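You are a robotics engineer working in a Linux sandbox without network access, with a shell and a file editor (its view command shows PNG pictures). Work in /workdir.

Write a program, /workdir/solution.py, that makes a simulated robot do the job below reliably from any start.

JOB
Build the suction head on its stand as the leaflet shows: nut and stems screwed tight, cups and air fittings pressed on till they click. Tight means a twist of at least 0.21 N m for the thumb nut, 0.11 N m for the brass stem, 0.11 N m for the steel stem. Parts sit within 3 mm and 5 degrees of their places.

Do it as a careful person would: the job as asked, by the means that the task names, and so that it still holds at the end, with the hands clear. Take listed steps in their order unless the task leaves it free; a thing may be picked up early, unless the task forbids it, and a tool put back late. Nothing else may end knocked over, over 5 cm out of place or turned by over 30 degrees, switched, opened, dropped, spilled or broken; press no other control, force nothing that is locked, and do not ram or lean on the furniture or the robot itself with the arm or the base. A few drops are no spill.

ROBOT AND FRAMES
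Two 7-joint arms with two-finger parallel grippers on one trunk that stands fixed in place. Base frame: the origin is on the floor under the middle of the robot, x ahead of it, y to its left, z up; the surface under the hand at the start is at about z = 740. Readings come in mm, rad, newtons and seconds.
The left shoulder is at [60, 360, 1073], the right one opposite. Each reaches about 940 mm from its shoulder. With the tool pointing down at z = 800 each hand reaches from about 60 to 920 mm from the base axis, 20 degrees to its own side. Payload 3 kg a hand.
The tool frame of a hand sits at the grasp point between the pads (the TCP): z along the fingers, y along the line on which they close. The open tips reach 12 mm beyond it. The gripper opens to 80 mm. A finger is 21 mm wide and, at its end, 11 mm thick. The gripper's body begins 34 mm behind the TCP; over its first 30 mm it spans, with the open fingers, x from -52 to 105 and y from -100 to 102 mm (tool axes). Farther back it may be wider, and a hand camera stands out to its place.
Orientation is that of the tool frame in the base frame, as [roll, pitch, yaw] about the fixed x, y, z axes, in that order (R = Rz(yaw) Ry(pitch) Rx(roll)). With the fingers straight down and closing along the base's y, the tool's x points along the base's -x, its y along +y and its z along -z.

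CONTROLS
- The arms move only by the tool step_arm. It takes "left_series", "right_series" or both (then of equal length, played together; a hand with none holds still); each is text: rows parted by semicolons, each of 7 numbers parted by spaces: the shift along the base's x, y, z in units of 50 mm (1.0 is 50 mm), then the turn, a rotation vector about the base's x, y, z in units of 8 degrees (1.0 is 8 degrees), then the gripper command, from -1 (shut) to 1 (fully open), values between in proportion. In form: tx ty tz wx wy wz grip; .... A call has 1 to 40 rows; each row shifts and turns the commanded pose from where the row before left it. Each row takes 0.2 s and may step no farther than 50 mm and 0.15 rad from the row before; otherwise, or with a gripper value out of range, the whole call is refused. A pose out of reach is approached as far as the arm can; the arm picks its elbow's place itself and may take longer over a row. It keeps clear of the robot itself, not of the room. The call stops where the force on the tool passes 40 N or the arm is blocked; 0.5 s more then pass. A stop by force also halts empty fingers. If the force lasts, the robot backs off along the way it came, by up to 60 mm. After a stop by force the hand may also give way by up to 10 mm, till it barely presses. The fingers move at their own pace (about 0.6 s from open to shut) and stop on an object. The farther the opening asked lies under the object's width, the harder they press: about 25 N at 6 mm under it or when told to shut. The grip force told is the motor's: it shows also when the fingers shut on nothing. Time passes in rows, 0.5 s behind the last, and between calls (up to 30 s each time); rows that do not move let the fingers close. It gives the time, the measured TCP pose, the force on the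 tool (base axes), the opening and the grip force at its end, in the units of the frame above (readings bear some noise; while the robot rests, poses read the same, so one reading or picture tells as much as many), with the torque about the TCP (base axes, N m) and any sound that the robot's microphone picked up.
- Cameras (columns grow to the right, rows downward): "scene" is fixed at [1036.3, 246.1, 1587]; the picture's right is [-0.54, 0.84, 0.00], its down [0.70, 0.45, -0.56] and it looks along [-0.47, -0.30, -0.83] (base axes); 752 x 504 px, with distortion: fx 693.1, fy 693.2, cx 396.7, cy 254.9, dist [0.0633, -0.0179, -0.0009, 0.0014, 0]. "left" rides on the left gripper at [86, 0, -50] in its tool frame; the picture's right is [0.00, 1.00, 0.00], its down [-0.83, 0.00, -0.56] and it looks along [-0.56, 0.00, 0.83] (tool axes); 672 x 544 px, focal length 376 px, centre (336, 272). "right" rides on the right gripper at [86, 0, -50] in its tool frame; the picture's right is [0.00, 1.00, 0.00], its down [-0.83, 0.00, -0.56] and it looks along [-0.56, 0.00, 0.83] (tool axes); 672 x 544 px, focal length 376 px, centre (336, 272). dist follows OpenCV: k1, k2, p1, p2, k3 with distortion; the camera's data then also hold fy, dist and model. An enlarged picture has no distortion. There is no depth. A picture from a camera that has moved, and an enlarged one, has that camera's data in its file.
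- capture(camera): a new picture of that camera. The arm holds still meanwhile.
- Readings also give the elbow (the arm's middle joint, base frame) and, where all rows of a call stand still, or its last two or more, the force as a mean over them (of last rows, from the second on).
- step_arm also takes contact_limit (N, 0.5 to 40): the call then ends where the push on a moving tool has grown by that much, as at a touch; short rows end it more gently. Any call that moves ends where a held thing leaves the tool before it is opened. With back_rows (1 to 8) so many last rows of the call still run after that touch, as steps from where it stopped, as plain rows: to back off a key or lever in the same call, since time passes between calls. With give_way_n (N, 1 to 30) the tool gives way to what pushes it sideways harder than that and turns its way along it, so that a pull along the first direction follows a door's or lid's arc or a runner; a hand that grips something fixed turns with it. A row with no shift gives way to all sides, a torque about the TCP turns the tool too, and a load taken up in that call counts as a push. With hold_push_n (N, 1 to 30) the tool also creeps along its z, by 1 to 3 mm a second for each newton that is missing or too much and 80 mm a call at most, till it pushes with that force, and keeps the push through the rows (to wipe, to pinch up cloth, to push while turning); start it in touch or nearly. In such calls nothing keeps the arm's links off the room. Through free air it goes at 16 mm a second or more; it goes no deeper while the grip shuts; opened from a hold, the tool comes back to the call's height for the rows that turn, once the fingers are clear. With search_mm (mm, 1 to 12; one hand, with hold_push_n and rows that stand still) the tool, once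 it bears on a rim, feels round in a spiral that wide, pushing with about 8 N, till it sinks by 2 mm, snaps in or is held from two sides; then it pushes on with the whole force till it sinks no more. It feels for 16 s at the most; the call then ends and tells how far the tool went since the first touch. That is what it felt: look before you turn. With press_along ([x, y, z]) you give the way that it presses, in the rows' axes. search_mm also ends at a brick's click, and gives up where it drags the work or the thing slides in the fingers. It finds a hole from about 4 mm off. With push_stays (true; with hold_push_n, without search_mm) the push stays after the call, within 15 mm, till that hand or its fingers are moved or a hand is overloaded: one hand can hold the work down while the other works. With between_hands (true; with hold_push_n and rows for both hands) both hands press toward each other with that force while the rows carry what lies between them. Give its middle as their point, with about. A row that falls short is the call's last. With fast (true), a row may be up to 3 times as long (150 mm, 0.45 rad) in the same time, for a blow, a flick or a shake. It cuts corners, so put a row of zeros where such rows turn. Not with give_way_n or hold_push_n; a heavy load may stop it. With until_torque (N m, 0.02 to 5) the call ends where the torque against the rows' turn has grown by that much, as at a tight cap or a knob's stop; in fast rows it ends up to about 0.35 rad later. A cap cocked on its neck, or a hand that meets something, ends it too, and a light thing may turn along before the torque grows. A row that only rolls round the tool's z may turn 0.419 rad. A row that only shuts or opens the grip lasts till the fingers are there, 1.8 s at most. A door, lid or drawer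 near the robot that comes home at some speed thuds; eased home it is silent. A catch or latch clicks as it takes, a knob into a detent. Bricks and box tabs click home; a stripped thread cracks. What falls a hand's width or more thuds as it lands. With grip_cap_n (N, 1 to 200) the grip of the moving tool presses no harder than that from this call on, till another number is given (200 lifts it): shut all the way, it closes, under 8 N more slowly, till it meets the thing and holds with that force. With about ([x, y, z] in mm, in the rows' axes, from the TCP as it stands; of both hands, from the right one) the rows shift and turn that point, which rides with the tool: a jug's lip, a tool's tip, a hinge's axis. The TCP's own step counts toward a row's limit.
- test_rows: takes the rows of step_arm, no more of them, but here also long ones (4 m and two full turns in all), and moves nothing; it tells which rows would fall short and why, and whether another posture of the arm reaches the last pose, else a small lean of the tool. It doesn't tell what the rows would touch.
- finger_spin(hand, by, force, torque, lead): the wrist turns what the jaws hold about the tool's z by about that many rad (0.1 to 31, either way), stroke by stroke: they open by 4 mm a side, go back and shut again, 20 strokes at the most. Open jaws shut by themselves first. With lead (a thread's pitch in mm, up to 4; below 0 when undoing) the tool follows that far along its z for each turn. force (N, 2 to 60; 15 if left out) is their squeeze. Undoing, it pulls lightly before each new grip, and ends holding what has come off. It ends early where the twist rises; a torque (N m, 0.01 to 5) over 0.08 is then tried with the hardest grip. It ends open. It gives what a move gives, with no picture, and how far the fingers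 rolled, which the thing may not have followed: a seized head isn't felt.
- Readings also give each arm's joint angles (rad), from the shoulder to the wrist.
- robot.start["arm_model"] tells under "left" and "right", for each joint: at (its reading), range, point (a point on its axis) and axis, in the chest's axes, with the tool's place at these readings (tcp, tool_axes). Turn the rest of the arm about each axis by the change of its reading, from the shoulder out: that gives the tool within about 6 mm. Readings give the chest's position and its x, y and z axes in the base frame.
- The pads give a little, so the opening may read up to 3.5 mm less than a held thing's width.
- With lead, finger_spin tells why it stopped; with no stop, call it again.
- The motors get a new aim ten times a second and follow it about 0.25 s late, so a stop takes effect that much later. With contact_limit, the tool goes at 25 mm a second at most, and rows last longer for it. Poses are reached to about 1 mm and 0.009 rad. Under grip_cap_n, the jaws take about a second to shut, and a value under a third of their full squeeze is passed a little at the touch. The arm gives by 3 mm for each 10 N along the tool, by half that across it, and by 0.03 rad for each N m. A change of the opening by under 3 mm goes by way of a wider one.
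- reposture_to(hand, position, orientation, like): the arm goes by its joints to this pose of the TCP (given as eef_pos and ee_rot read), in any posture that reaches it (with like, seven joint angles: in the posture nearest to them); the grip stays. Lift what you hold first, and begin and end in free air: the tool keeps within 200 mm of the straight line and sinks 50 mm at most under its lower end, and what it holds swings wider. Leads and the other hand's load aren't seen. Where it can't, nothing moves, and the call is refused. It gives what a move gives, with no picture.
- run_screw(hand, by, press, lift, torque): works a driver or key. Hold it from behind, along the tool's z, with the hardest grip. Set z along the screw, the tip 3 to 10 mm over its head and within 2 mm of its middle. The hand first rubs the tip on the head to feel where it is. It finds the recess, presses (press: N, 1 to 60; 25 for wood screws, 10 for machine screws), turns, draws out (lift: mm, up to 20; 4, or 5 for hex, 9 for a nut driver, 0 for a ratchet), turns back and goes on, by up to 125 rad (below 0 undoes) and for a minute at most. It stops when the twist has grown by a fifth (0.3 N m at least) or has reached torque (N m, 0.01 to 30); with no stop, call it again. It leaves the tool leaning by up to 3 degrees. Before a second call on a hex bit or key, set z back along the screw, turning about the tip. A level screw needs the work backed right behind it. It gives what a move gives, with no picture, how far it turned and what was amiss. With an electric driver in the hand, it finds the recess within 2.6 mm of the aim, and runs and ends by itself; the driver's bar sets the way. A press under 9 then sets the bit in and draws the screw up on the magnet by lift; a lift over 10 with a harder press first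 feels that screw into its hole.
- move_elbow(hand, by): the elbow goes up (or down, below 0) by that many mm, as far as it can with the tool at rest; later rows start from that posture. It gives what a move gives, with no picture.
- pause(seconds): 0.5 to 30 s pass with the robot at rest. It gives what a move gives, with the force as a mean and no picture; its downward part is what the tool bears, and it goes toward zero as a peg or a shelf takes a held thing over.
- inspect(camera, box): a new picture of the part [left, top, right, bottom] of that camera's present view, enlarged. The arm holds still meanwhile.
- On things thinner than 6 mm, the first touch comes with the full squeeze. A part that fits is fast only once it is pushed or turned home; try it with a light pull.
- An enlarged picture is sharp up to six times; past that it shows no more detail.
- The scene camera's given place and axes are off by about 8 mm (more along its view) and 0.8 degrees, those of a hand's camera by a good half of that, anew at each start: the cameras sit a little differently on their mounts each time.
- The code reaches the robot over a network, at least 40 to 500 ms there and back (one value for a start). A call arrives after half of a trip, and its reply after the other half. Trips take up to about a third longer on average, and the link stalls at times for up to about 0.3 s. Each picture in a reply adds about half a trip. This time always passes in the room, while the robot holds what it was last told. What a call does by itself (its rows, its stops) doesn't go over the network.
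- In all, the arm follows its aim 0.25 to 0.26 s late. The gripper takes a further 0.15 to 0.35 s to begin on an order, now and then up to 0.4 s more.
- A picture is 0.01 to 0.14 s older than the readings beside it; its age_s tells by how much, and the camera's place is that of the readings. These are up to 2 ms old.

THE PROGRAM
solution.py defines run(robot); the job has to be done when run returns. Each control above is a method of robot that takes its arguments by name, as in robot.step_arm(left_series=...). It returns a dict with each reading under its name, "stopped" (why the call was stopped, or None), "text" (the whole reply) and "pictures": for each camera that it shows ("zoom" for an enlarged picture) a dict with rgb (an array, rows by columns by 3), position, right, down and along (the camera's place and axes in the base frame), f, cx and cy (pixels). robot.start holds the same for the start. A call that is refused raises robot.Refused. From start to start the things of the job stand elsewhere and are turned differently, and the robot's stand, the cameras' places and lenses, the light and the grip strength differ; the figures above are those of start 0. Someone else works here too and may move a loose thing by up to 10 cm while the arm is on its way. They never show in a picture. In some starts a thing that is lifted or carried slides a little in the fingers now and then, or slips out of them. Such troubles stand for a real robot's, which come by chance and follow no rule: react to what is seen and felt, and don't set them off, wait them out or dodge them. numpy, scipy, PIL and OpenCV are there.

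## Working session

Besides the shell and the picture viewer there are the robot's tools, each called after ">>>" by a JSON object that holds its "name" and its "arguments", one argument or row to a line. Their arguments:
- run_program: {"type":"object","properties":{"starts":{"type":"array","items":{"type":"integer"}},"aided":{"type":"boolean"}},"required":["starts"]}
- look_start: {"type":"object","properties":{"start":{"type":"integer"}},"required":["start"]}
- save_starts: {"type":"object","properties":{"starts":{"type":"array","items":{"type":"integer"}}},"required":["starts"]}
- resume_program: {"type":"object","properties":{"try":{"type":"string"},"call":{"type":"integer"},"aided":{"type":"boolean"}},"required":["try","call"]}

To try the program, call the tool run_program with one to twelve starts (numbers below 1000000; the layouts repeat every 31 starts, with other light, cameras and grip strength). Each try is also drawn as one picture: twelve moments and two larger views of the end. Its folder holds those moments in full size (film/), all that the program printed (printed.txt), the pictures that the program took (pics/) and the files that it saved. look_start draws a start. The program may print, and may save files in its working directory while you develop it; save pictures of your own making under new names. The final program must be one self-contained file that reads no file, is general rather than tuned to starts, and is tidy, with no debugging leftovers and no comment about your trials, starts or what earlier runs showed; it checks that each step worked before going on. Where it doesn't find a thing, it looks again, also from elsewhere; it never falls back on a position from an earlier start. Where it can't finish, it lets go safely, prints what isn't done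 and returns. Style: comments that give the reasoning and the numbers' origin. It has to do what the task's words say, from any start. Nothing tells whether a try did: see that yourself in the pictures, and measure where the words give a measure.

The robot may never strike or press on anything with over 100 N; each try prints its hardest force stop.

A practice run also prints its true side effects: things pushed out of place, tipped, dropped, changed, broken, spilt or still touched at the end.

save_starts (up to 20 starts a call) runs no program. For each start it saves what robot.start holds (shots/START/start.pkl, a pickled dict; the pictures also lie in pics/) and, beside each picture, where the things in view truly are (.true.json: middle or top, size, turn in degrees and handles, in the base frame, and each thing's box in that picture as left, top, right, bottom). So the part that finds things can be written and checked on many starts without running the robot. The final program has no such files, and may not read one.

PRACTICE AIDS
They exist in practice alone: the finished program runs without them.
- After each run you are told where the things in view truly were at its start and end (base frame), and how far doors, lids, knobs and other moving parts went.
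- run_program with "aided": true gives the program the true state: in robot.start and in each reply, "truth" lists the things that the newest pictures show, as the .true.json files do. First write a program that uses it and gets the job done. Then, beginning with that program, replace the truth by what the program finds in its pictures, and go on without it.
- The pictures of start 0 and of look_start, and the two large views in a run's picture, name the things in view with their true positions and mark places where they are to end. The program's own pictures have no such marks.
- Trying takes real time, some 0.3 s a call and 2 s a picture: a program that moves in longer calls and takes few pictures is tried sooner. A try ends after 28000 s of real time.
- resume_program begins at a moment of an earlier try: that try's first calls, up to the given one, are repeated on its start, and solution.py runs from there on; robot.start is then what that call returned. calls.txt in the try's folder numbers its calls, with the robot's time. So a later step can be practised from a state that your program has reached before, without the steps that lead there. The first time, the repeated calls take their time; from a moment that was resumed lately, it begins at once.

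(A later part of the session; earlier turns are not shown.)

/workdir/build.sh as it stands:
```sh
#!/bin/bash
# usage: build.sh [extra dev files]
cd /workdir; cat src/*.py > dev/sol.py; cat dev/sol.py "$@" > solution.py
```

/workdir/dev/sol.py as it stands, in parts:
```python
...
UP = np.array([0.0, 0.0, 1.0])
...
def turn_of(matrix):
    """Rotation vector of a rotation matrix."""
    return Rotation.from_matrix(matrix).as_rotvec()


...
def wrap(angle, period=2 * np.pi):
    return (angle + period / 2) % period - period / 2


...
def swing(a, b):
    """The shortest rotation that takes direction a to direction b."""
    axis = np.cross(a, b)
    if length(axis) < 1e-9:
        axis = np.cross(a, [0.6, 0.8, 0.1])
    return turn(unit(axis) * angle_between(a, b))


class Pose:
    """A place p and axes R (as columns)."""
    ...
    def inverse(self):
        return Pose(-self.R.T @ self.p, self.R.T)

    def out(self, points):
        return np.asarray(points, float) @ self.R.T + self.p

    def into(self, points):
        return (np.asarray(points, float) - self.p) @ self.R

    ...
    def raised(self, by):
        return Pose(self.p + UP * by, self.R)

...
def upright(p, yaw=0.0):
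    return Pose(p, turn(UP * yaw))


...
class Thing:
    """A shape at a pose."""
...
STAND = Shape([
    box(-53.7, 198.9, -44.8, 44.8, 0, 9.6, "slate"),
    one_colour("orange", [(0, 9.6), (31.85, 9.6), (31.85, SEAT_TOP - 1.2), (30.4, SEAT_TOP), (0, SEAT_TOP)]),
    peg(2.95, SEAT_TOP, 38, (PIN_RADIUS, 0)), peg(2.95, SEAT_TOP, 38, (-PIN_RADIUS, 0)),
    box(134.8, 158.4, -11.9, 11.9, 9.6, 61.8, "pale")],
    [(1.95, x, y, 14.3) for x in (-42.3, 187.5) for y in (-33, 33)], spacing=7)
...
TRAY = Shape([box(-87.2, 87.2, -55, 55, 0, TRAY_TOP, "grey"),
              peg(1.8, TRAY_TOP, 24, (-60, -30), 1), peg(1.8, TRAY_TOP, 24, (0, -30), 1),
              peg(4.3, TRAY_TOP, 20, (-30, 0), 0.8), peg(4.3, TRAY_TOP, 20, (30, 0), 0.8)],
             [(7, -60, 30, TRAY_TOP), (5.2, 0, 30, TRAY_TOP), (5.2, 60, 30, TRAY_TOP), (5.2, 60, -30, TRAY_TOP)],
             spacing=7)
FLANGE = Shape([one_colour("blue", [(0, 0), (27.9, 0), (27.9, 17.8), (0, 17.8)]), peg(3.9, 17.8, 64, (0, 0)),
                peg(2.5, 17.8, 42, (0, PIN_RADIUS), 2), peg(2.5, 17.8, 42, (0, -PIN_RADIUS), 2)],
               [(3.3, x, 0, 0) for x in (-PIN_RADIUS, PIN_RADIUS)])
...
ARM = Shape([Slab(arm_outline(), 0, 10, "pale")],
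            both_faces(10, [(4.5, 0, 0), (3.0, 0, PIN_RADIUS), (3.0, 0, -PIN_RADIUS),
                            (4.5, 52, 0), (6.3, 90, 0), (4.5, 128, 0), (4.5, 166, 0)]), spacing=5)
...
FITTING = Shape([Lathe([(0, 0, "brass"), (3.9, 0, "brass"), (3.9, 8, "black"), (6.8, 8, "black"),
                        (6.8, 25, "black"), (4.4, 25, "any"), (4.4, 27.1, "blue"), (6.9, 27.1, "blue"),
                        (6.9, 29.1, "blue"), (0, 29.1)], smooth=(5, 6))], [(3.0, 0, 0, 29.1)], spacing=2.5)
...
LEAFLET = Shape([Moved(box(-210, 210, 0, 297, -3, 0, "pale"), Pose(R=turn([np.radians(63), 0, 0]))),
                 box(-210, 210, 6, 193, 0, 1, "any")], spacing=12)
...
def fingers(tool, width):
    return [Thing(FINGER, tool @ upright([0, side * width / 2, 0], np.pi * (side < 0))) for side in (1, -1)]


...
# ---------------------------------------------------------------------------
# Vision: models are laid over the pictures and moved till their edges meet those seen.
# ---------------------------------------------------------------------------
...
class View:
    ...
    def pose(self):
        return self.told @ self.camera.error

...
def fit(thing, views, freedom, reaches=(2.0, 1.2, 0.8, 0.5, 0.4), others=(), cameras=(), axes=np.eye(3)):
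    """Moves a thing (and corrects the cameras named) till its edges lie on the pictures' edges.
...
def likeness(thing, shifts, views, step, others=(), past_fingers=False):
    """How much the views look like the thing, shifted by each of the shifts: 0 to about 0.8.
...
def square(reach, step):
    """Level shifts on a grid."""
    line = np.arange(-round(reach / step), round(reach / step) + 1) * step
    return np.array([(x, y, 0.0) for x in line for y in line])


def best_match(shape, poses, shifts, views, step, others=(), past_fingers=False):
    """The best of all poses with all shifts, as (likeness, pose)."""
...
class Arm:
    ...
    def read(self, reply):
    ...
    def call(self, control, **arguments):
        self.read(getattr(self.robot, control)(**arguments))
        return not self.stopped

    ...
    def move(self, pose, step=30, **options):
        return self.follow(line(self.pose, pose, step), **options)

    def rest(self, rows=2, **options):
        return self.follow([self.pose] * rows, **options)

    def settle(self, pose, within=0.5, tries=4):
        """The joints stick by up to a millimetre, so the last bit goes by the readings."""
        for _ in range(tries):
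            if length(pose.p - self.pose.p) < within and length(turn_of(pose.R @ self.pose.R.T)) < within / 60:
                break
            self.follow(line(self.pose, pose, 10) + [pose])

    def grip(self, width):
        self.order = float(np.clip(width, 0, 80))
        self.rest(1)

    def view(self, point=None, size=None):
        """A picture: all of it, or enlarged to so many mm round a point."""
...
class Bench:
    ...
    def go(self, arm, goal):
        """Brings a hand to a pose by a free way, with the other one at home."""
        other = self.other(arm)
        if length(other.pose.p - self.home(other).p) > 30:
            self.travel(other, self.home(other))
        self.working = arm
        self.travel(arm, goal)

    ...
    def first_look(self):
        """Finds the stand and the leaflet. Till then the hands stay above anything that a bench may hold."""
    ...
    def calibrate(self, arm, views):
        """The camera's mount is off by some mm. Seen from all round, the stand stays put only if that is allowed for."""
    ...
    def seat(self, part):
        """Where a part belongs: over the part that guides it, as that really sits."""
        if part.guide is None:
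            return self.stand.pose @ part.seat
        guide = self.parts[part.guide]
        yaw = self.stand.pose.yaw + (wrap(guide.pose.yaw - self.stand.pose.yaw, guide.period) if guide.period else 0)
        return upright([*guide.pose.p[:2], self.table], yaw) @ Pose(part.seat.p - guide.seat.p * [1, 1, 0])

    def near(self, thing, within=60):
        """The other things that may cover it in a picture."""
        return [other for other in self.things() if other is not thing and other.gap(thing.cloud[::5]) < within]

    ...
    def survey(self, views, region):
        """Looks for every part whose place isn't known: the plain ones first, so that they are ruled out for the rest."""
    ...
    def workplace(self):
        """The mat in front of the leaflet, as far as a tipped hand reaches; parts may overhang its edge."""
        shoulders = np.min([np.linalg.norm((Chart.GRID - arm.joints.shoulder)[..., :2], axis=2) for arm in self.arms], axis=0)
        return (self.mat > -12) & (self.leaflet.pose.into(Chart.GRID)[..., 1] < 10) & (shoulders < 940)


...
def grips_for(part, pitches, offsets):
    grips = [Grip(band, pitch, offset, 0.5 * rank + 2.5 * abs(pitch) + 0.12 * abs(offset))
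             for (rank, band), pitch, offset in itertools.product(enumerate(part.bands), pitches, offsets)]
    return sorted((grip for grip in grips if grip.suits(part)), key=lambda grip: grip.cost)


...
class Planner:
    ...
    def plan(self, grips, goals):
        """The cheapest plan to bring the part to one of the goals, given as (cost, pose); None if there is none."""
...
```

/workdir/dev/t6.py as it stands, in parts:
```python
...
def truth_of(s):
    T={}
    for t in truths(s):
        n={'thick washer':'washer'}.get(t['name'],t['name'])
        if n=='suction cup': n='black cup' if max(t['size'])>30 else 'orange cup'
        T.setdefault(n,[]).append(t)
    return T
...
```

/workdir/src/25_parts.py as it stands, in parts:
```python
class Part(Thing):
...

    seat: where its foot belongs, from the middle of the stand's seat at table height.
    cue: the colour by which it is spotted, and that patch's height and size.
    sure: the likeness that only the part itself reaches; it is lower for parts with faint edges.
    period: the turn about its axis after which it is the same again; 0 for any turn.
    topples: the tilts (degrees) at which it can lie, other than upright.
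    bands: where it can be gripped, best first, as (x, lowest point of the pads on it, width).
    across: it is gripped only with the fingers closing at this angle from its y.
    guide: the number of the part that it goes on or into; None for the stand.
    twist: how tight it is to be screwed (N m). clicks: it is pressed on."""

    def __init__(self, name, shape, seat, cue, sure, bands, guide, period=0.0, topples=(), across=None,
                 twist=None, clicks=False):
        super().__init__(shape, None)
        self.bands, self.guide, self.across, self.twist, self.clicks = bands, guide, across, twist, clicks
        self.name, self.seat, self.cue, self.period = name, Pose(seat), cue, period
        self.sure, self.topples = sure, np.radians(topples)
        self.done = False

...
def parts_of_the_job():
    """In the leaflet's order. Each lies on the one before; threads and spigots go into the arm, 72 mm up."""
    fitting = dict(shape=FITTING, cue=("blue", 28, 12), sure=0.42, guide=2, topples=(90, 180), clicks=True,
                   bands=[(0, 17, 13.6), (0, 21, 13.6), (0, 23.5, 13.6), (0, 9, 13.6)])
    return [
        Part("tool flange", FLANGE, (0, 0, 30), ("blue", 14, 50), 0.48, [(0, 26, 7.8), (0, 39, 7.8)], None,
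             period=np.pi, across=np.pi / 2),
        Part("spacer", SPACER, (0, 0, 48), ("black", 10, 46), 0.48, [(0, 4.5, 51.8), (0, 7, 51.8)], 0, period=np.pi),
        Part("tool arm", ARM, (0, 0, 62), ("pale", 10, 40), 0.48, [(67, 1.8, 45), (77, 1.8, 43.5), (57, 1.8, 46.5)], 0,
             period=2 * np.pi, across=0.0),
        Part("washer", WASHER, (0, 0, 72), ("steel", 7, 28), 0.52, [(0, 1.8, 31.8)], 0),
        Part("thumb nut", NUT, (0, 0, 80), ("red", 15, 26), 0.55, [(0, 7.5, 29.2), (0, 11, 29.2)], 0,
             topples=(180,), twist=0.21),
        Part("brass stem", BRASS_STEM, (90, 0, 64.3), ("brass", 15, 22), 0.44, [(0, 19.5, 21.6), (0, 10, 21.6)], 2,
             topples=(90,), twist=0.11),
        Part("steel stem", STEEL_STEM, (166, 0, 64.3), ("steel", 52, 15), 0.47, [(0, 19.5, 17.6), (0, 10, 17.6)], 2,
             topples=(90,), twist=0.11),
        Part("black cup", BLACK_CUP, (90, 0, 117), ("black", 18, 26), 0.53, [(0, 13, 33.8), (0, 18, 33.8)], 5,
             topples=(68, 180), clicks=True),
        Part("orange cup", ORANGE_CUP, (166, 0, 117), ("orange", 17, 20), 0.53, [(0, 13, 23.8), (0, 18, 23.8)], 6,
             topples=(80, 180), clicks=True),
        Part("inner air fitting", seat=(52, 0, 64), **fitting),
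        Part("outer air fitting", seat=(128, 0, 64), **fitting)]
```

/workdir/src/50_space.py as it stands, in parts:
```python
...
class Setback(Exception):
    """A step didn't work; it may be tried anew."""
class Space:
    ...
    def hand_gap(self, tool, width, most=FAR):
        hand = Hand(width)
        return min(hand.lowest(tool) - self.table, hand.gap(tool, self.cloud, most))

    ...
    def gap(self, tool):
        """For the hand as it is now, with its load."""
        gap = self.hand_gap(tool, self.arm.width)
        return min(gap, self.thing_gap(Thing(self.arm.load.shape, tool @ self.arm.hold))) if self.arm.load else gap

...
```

```bash
cd /workdir && python3 - <<'E'
s=open('src/50_space.py').read()
s=s.replace("gap = self.hand_gap(tool, self.arm.width)","gap = self.hand_gap(tool, max(self.arm.width, self.arm.order))")
open('src/50_space.py','w').write(s)
s=open('src/25_parts.py').read()
s=s.replace("bands, guide, period","bands, guide, entry, period").replace("        self.bands, self.guide, self.across, self.twist, self.clicks = bands, guide, across, twist, clicks\n","        self.bands, self.across, self.guide, self.entry = bands, across, guide, entry\n        self.twist, self.clicks = twist, clicks\n")
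s=s.replace("None for the stand.","None for the stand. entry: how far it goes on or in.")
for a,b in(("7.8)], None,","7.8)], None, 8,"),("51.8)], 0, period","51.8)], 0, 46, period"),("46.5)], 0,","46.5)], 0, 32,"),("31.8)], 0)","31.8)], 0, 22)"),("29.2)], 0,","29.2)], 0, 14,"),("21.6)], 2,","21.6)], 2, 7.7,"),("17.6)], 2,","17.6)], 2, 7.7,"),("33.8)], 5,","33.8)], 5, 7.6,"),("23.8)], 6,","23.8)], 6, 7.6,"),("guide=2,","guide=2, entry=8,")):
    assert a in s,a
    s=s.replace(a,b)
open('src/25_parts.py','w').write(s)
E
cat > src/70_job.py <<'E'
# ---------------------------------------------------------------------------
# Taking, carrying and fitting the parts.
# ---------------------------------------------------------------------------

HOVER = Planner.HOVER
DOWN = [0, 0, -1]
NO_SHIFT = np.zeros((1, 3))


def note(*words):
    pass


class Job:
    def __init__(self, robot):
        self.bench = Bench(robot)

    # Looking from the hand.

    def sight(self, arm, part):
        """Finds a part again, close to where it is thought to be, from where the hand is. False if it isn't there."""
        views, others = [arm.view(part.middle, 2.2 * part.shape.radius + 20)], self.bench.near(part)
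        if part.shape is ARM:
            views.append(arm.view(part.pose.p, 90))
        turning = 0.1 * bool(part.period or part.pose.tilt > 0.01)
        thing = Thing(part.shape, best_match(part.shape, [part.pose], square(6, 1.5), views, 2, others)[1])
        share = fit(thing, views, [3, 3, 0, 0, 0, turning], others=others)
        score = likeness(thing, NO_SHIFT, views, 1, others)[0]
        note("sight", part.name, thing.pose.p - part.pose.p, wrap(thing.pose.yaw - part.pose.yaw), share, score)
        if score < 0.6 * part.sure:
            return False
        part.pose = thing.pose
        return True

    def check_hold(self, arm):
        """Measures how the part sits between the fingers."""
        part = arm.load
        views = [arm.view(part.pose.p if part.shape is ARM else part.middle, min(100, 2.2 * part.shape.radius + 15))]
        thing = Thing(part.shape, part.pose)
        share = fit(thing, views, [1.5, 0.3, 1.5, 0.005, 0.05, 0.03 * bool(part.period)], axes=arm.pose.R)
        hold = arm.pose.inverse() @ thing.pose
        note("hold", part.name, hold.out(part.shape.middle) - arm.hold.out(part.shape.middle), turn_of(hold.R @ arm.hold.R.T),
             share, likeness(thing, NO_SHIFT, views, 1, past_fingers=True)[0])

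    # Taking.

    def take(self, part, plan):
        arm, bench = plan.arm, self.bench
        if arm not in bench.calibrated:
            bench.calibrate(arm, [])
        arm.order = plan.opening
        bench.go(arm, plan.grip.tool(part.pose, plan.spin).raised(HOVER))
        if not self.sight(arm, part):
            raise Setback(f"the {part.name} isn't where it was")
        tool = plan.grip.tool(part.pose, plan.spin)
        arm.settle(tool.raised(HOVER - 8), 1.0)
        if not arm.move(tool, 10, contact_limit=6):
            raise Setback(f"the hand met something over the {part.name}")
        arm.settle(tool)
        arm.grip(0)
        note("width", arm.width, plan.grip.width, arm.pose.p - tool.p)
        if not -4.5 < arm.width - plan.grip.width < 2.5:
            raise Setback(f"the fingers didn't close on the {part.name} as they should")
        # Closing, the pads bring it to their middle and square to them.
        hold = arm.pose.inverse() @ part.pose
        for axis in (2, 0) if part.shape is ARM else (2,):
            hold.R = swing(hold.R[:, axis], hold.R[:, axis] * [1, 0, 1]) @ hold.R
        centre = plan.grip.tool(Pose(), plan.spin).p
        hold.p += arm.pose.into(part.pose.out(centre)) - hold.out(centre)
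        hold.p[1] -= hold.out(centre)[1]
        arm.load, arm.hold = part, hold
        arm.move(arm.pose.raised(HOVER), 15)
        self.check_hold(arm)

    def let_go(self, arm, opening):
        arm.load = None
        arm.grip(opening)

    # Fitting.

    def line_up(self, part, plan):
        """Brings the part over its seat, measures both once more, and gives the tool's pose with the part seated."""
        arm, bench = plan.arm, self.bench

        def seated():
            return bench.seat(part) @ upright([0, 0, 0], plan.goal_spin - plan.spin) @ arm.hold.inverse()

        bench.go(arm, seated().raised(max(HOVER, part.entry + 15)))
        self.check_hold(arm)
        guide = bench.stand if part.guide is None else bench.parts[part.guide]
        mouth = bench.seat(part).p + UP * part.entry * (guide.shape is not ARM)
        views = [arm.view(mouth, 85 if guide.shape in (STAND, FLANGE) else 60)]
        before = guide.pose
        if guide.shape is ARM:
            views.append(arm.view())
        share = fit(guide, views, [1, 1, 0, 0, 0, 0.02 * (guide.shape in (FLANGE, ARM))], others=bench.near(guide) + [part])
        note("guide", guide.pose.p - before.p, wrap(guide.pose.yaw - before.yaw), share)
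        return seated()

    def lower(self, arm, part, tool):
        """Down till it touches. Gives the height that is left."""
        arm.move(tool.raised(part.entry + 4), 12, contact_limit=6)
        arm.settle(tool.raised(part.entry + 3), 0.35)
        arm.move(tool.raised(-1), 3, contact_limit=5)
        note("lower", part.name, arm.pose.p - tool.p, arm.force, arm.stopped)
        return arm.pose.p[2] - tool.p[2]

    def mount(self, part, plan):
        arm = plan.arm
        self.take(part, plan)
        tool = self.line_up(part, plan)
        checkpoint(self, "over " + part.name)
        left = self.lower(arm, part, tool)
        if part.twist:
            for _ in range(5):
                arm.call("finger_spin", hand=arm.name, by=31, force=15, torque=1.4 * part.twist, lead=1.25)
                note("spin", arm.pose.p - tool.p, arm.text)
                if "twist" in arm.text or "tight" in arm.text:
                    break
        elif part.clicks:
            arm.rest(10, hold_push_n=20, press_along=DOWN)
            note("press", arm.pose.p - tool.p, arm.force, arm.text)
        elif left > 1.5:
            arm.rest(5, hold_push_n=8, search_mm=3, press_along=DOWN)
            note("search", arm.pose.p - tool.p, arm.force, arm.text)
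        self.let_go(arm, plan.release)
        part.pose = self.bench.seat(part) @ upright([0, 0, 0], plan.goal_spin - plan.spin)
        arm.move(arm.pose.raised(HOVER), 12)
        self.sight(arm, part)
        part.done = True


E
cat > dev/harness.py <<'E'

import pickle,time,os,glob
np.set_printoptions(precision=2,suppress=True,linewidth=200)
LOG=open('log.txt','w',buffering=1)
def note(*w):
    LOG.write(f'[{Spy.calls} t={Spy.t:.0f} cpu={time.process_time():.0f}] '+' '.join(f'{x:.3f}' if isinstance(x,(float,np.floating)) else str(x) for x in w)+'\n')
class Spy:
    calls=0;t=0;truth=None
    def __init__(s,r,start=None): s.r=r;s.start=start or r.start;s.Refused=r.Refused;s.all=open('texts.txt','w',buffering=1)
    def __getattr__(s,n):
        def f(**k):
            r=getattr(s.r,n)(**k);Spy.calls+=1;Spy.t=r.get('time_s',Spy.t)
            if 'truth' in r: Spy.truth=r['truth']
            s.all.write(f'#{Spy.calls} {n} '+str({a:(b if len(str(b))<90 else str(b)[:60]+'...x%d'%(str(b).count(';')+1)) for a,b in k.items()})+'\n'+(r['text'] if 'pictures' not in r or not r['pictures'] else '')+'\n')
            return r
        return f
def P2(p): return p and (p.p,p.R)
def P1(p): return p and Pose(*p)
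def checkpoint(job,label):
    b=job.bench
    d=dict(start=b.arms[0].robot.start,calls=Spy.calls,table=b.table,fix=[P2(t.pose) for t in(b.stand,b.tray,b.leaflet)],mat=b.mat.astype('f2'),parts=[(P2(p.pose),p.done) for p in b.parts],
      arms=[(P2(a.camera.error),a.camera.cast,a.order,a.load and b.parts.index(a.load),P2(a.hold),a in b.calibrated,a is b.working) for a in b.arms])
    d['start']={k:({c:{x:(np.zeros(y.shape,'u1')[:,:,:0] if x=='rgb' else y) for x,y in q.items()} for c,q in v.items()} if k=='pictures' else v) for k,v in d['start'].items()}
    pickle.dump(d,open(f'state_{Spy.calls}.pkl','wb'));note('CHECKPOINT',label)
def restore(robot,path):
    d=pickle.load(open(path,'rb'));Spy.calls=d['calls']
    job=Job(Spy(robot,d['start']));b=job.bench;b.table=d['table'];b.mat=d['mat'].astype('f4')
    b.stand,b.tray,b.leaflet=[Thing(s,P1(p)) for s,p in zip((STAND,TRAY,LEAFLET),d['fix'])]
    for p,(q,done) in zip(b.parts,d['parts']): p.pose=P1(q);p.done=done
    for a,(e,cast,order,load,hold,cal,w) in zip(b.arms,d['arms']):
        a.camera.error=P1(e);a.camera.cast=cast;a.order=order;a.load=None if load is None else b.parts[load];a.hold=P1(hold)
        if cal: b.calibrated.append(a)
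        if w: b.working=a
    r=robot.start if 'left_eef_pos' in robot.start else b.arms[0].robot.pause(seconds=.5)
    for a in b.arms: a.read(r)
    return job
E
cat > dev/e3.py <<'E'
def run(robot):
    job=Job(Spy(robot));b=job.bench
    V=b.first_look();note('calib',b.calibrate(b.arms[0],V),b.stand.pose.p);b.survey(V,b.workplace())
    for p in b.parts:
        checkpoint(job,'before '+p.name)
        G=grips_for(p,[0],[0]) if p.twist else grips_for(p,[0,.15,-.15,.3,-.3,.5],[0,3,-3] if p.shape is FITTING else [0])
        goal=b.seat(p)
        pl=Planner(b,p).plan(G,[(0,goal)])
        note('plan',p.name,pl and (pl.arm.name,pl.grip.pitch))
        if pl is None: break
        job.mount(p,pl)
E
./build.sh dev/harness.py dev/e3.py; cat > /tmp/d.py <<'E'
import sys;sys.path.insert(0,'/workdir/dev')
from plan1 import *
for s in range(31):
    T=truth_of(s);print(s,[(n,int(min(np.hypot(t[0]['centre'][0]-60,t[0]['centre'][1]-y) for y in(360,-360)))) for n,t in T.items() if 'carton' not in n and n!='leaflet' and min(np.hypot(t[0]['centre'][0]-60,t[0]['centre'][1]-y) for y in(360,-360))>780],[(n,x['tilt'],x['foot_top_z'][0]) for n,t in T.items() for x in t if x['tilt']>3 or x['foot_top_z'][0]>741])
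E
python3 /tmp/d.py
```

```text
0 [('tool flange', 794)] [('orange cup', 80, 733.0)]
1 [('tool flange', 872), ('spacer', 791), ('tool arm', 800)] [('brass stem', 0, 750.0), ('steel stem', 0, 750.0), ('orange cup', 0, 756.0)]
2 [('spacer', 823), ('tool arm', 797), ('washer', 880)] [('orange cup', 0, 750.0), ('air fitting', 0, 750.0)]
3 [('washer', 786), ('thumb nut', 856)] []
4 [('tool flange', 781), ('spacer', 875), ('tool arm', 785)] [('brass stem', 0, 750.0)]
5 [('brass stem', 835)] []
6 [('tool flange', 807), ('thumb nut', 873)] [('steel stem', 90, 736.0)]
7 [('tool flange', 874)] [('brass stem', 90, 746.0), ('orange cup', 0, 750.0)]
8 [('tool flange', 815)] [('air fitting', 0, 750.0)]
9 [('tool flange', 878)] [('steel stem', 0, 750.0), ('orange cup', 0, 756.0)]
10 [('tool flange', 798), ('spacer', 876), ('thumb nut', 782)] [('black cup', 67, 739.0)]
11 [('spacer', 879)] [('steel stem', 0, 750.0), ('orange cup', 0, 750.0)]
12 [('tool arm', 844), ('black cup', 795), ('orange cup', 867)] [('brass stem', 90, 738.0), ('black cup', 0, 750.0), ('orange cup', 0, 750.0)]
13 [('orange cup', 821)] [('brass stem', 0, 750.0), ('steel stem', 0, 750.0), ('orange cup', 0, 750.0)]
14 [('tool flange', 882), ('thumb nut', 795)] [('brass stem', 0, 750.0), ('black cup', 0, 750.0), ('air fitting', 0, 750.0)]
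15 [('tool flange', 831), ('tool arm', 788)] [('black cup', 67, 726.0)]
16 [('brass stem', 821), ('thumb nut', 781)] [('air fitting', 0, 750.0)]
17 [('tool flange', 822)] [('brass stem', 0, 750.0), ('black cup', 0, 750.0), ('air fitting', 0, 750.0)]
18 [('tool flange', 809), ('spacer', 790)] [('air fitting', 90, 739.0)]
19 [('spacer', 786), ('tool arm', 811), ('washer', 795), ('thumb nut', 800)] [('steel stem', 0, 750.0)]
20 [('spacer', 835), ('washer', 850)] [('steel stem', 0, 750.0), ('air fitting', 0, 750.0)]
21 [('spacer', 881)] [('steel stem', 0, 750.0), ('orange cup', 0, 750.0), ('air fitting', 0, 750.0)]
22 [('spacer', 851)] [('orange cup', 0, 750.0)]
23 [('black cup', 798)] [('brass stem', 90, 736.0), ('orange cup', 80, 741.0)]
24 [('tool flange', 780)] [('brass stem', 0, 750.0), ('black cup', 0, 756.0)]
25 [] [('black cup', 0, 756.0), ('orange cup', 0, 750.0), ('air fitting', 0, 750.0)]
26 [('tool flange', 875)] [('black cup', 69, 729.0), ('steel stem', 0, 750.0), ('orange cup', 0, 756.0)]
27 [('tool flange', 807), ('spacer', 834)] [('black cup', 0, 756.0), ('air fitting', 0, 750.0)]
28 [('tool flange', 859), ('spacer', 851), ('washer', 844)] [('brass stem', 0, 750.0)]
29 [('tool flange', 814), ('spacer', 872)] [('brass stem', 0, 750.0), ('black cup', 146, 740.0), ('orange cup', 80, 733.0)]
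30 [('tool flange', 881), ('thumb nut', 837)] [('orange cup', 0, 750.0)]
```

>>> {"name": "run_program", "arguments": {
  "starts": [0,3],
  "aided": true
}}

```text
start 0: the program ran to its end; ended at 103 s after 70 calls; force stops 0; side effects: none; picture: runs/011_start0/film.png
truly, at the start (base frame, mm): tool flange middle [788.0, 43.0, 772.0], turned -90.0 degrees; spacer middle [587.0, 151.0, 747.0], turned -57.0 degrees; tool arm middle [676.0, -72.0, 745.0], turned -169.0 degrees; thick washer middle [506.0, -18.0, 744.0], turned -169.0 degrees; brass stem middle [443.0, -193.0, 770.0], turned 26.0 degrees; suction cup middle [467.0, -19.0, 753.0], turned 136.0 degrees; steel stem middle [725.0, -153.0, 770.0], turned -26.0 degrees; suction cup middle [526.0, 114.0, 750.0], turned 151.0 degrees; air fitting middle [538.0, -122.0, 754.0], turned -27.0 degrees; air fitting middle [631.0, -153.0, 754.0], turned -75.0 degrees; thumb nut middle [723.0, 100.0, 749.0], turned -161.0 degrees; leaflet middle [586.0, -330.0, 873.0], turned 177.0 degrees; seal carton middle [875.0, -375.0, 755.0], turned -178.0 degrees; seal carton middle [872.0, -432.0, 755.0], turned 177.0 degrees; seal carton middle [875.0, -489.0, 755.0], turned -179.0 degrees
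truly, at the end (base frame, mm): tool flange middle [635.0, 49.0, 802.0], turned 180.0 degrees; spacer middle [636.0, 49.0, 795.0], turned 0.0 degrees; tool arm middle [676.0, -72.0, 745.0], turned -169.0 degrees; thick washer middle [506.0, -18.0, 744.0], turned -169.0 degrees; brass stem middle [443.0, -193.0, 770.0], turned 26.0 degrees; suction cup middle [467.0, -19.0, 753.0], turned 136.0 degrees; steel stem middle [725.0, -153.0, 770.0], turned -26.0 degrees; suction cup middle [526.0, 114.0, 750.0], turned 151.0 degrees; air fitting middle [538.0, -122.0, 754.0], turned -27.0 degrees; air fitting middle [631.0, -153.0, 754.0], turned -75.0 degrees; thumb nut middle [723.0, 100.0, 749.0], turned -161.0 degrees; leaflet middle [586.0, -330.0, 873.0], turned 177.0 degrees

start 3: the program crashed; ended at 170 s after 114 calls; force stops 0; side effects: pressed on wallx+ with the arm or base; picture: runs/011_start3/film.png
truly, at the start (base frame, mm): tool flange middle [708.0, -50.0, 772.0], turned 19.0 degrees; spacer middle [722.0, 125.0, 747.0], turned 153.0 degrees; tool arm middle [766.0, -134.0, 745.0], turned 179.0 degrees; thick washer middle [779.0, 41.0, 744.0], turned 3.0 degrees; brass stem middle [345.0, -106.0, 770.0], turned -17.0 degrees; suction cup middle [464.0, -172.0, 753.0], turned 169.0 degrees; steel stem middle [445.0, 110.0, 770.0], turned 107.0 degrees; suction cup middle [615.0, -138.0, 753.0], turned -72.0 degrees; air fitting middle [617.0, -26.0, 754.0], turned 94.0 degrees; air fitting middle [379.0, -191.0, 754.0], turned -18.0 degrees; thumb nut middle [854.0, -40.0, 749.0], turned -154.0 degrees; leaflet middle [566.0, -320.0, 873.0], turned 178.0 degrees
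truly, at the end (base frame, mm): tool flange middle [685.0, 50.0, 802.0], turned 0.0 degrees; spacer middle [685.0, 51.0, 795.0], turned -180.0 degrees; tool arm middle [609.0, 51.0, 807.0], turned 179.0 degrees; thick washer middle [779.0, 41.0, 744.0], turned 3.0 degrees; brass stem middle [345.0, -106.0, 770.0], turned -17.0 degrees; suction cup middle [464.0, -172.0, 753.0], turned 169.0 degrees; steel stem middle [445.0, 110.0, 770.0], turned 107.0 degrees; suction cup middle [615.0, -138.0, 753.0], turned -72.0 degrees; air fitting middle [617.0, -26.0, 754.0], turned 94.0 degrees; air fitting middle [379.0, -191.0, 754.0], turned -18.0 degrees; thumb nut middle [854.0, -40.0, 749.0], turned -154.0 degrees; leaflet middle [566.0, -320.0, 873.0], turned 178.0 degrees
Traceback (most recent call last):
  File "solution.py", line 1643, in run
    job.mount(p,pl)
    ~~~~~~~~~^^^^^^
  File "solution.py", line 1574, in mount
    self.take(part, plan)
    ~~~~~~~~~^^^^^^^^^^^^
  File "solution.py", line 1516, in take
    bench.go(arm, plan.grip.tool(part.pose, plan.spin).raised(HOVER))
    ~~~~~~~~^^^^^^^^^^^^^^^^^^^^^^^^^^^^^^^^^^^^^^^^^^^^^^^^^^^^^^^^^
  File "solution.py", line 1247, in go
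    self.travel(other, self.home(other))
    ~~~~~~~~~~~^^^^^^^^^^^^^^^^^^^^^^^^^
  File "solution.py", line 1256, in travel
    raise Setback(f"the {arm.name} hand was stopped on its way: {arm.stopped}")
<run_path>.Setback: the right hand was stopped on its way: stopped in row 12 (right hand): the arm was blocked (forearm on something outside); the commanded pose is now the measured one
```

```bash
cd /workdir; cut -c1-400 runs/011_start0/log.txt | grep -v '^[a-z]*_' | head -90
```

```text
[28 t=35 cpu=9] calib 0.798 [635.64  50.08 740.64]
[28 t=35 cpu=19] CHECKPOINT before tool flange
[28 t=35 cpu=19] plan tool flange ('left', 0)
[30 t=50 cpu=20] sight tool flange [ 0.17 -0.7  -0.  ] -0.001 0.920 0.578
[35 t=56 cpu=20] width 7.300 7.800 [-0.08  0.03  0.22]
[37 t=58 cpu=20] hold tool flange [-0.37  0.23  0.95] [-0.    0.01  0.  ] 0.887 0.571
[39 t=62 cpu=20] hold tool flange [0.14 0.58 0.69] [-0.    0.01  0.01] 0.901 0.542
[40 t=62 cpu=20] guide [-0.1   0.22  0.  ] 0.000 0.810
[40 t=62 cpu=20] CHECKPOINT over tool flange
[43 t=67 cpu=20] lower tool flange [-0.14 -0.37  0.04] [-1.2 -2.3  0.2] None
[46 t=70 cpu=21] sight tool flange [ 0.14  0.38 -0.  ] 0.000 0.860 0.523
[46 t=70 cpu=21] CHECKPOINT before spacer
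[46 t=70 cpu=21] plan spacer ('left', 0)
[48 t=73 cpu=21] sight spacer [ 0.13  0.56 -0.  ] 0.005 0.735 0.584
[55 t=82 cpu=21] width 50.700 51.800 [-0.2  -0.65  0.19]
[57 t=83 cpu=22] hold spacer [-1.07 -0.07  0.43] [ 0.  0. -0.] 0.889 0.610
[59 t=87 cpu=22] hold spacer [-1.52  0.29  1.02] [ 0.  0. -0.] 0.901 0.574
[60 t=87 cpu=22] guide [ 0.22 -0.42  0.  ] 0.005 0.870
[60 t=87 cpu=22] CHECKPOINT over spacer
[66 t=94 cpu=22] lower spacer [ 0.53 -0.28 45.87] [ 0.2 -0.4  0.4] stopped in row 3 (left hand): the force on the tool changed by as much as was asked; the commanded pose now lies on the row's line, as far along as the tool got
[67 t=100 cpu=22] search [-0.97 -0.18 -0.33] [-0.34  0.08  2.73] time_s: 99.7
left joints allow a turn about the tool's z of: [3.84, -2.793]
the left tool went since the first touch: [-1.5, 0.3, -46.0]
chest position: [-0.0, 0.1, 1072.8]
chest axes: [[1.0, 0.0, 0.0], [0.0, 1.0, 0.0], [0.0, 0.0, 1.0]]
stopped in row 5 (left hand): it sank and bears again, or is held from two sides; the commanded pose is now the measured one
[70 t=102 cpu=22] sight spacer [ 0.17 -0.76 -0.  ] 0.020 0.785 0.550
[70 t=102 cpu=22] CHECKPOINT before tool arm
[70 t=102 cpu=23] plan tool arm None
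```

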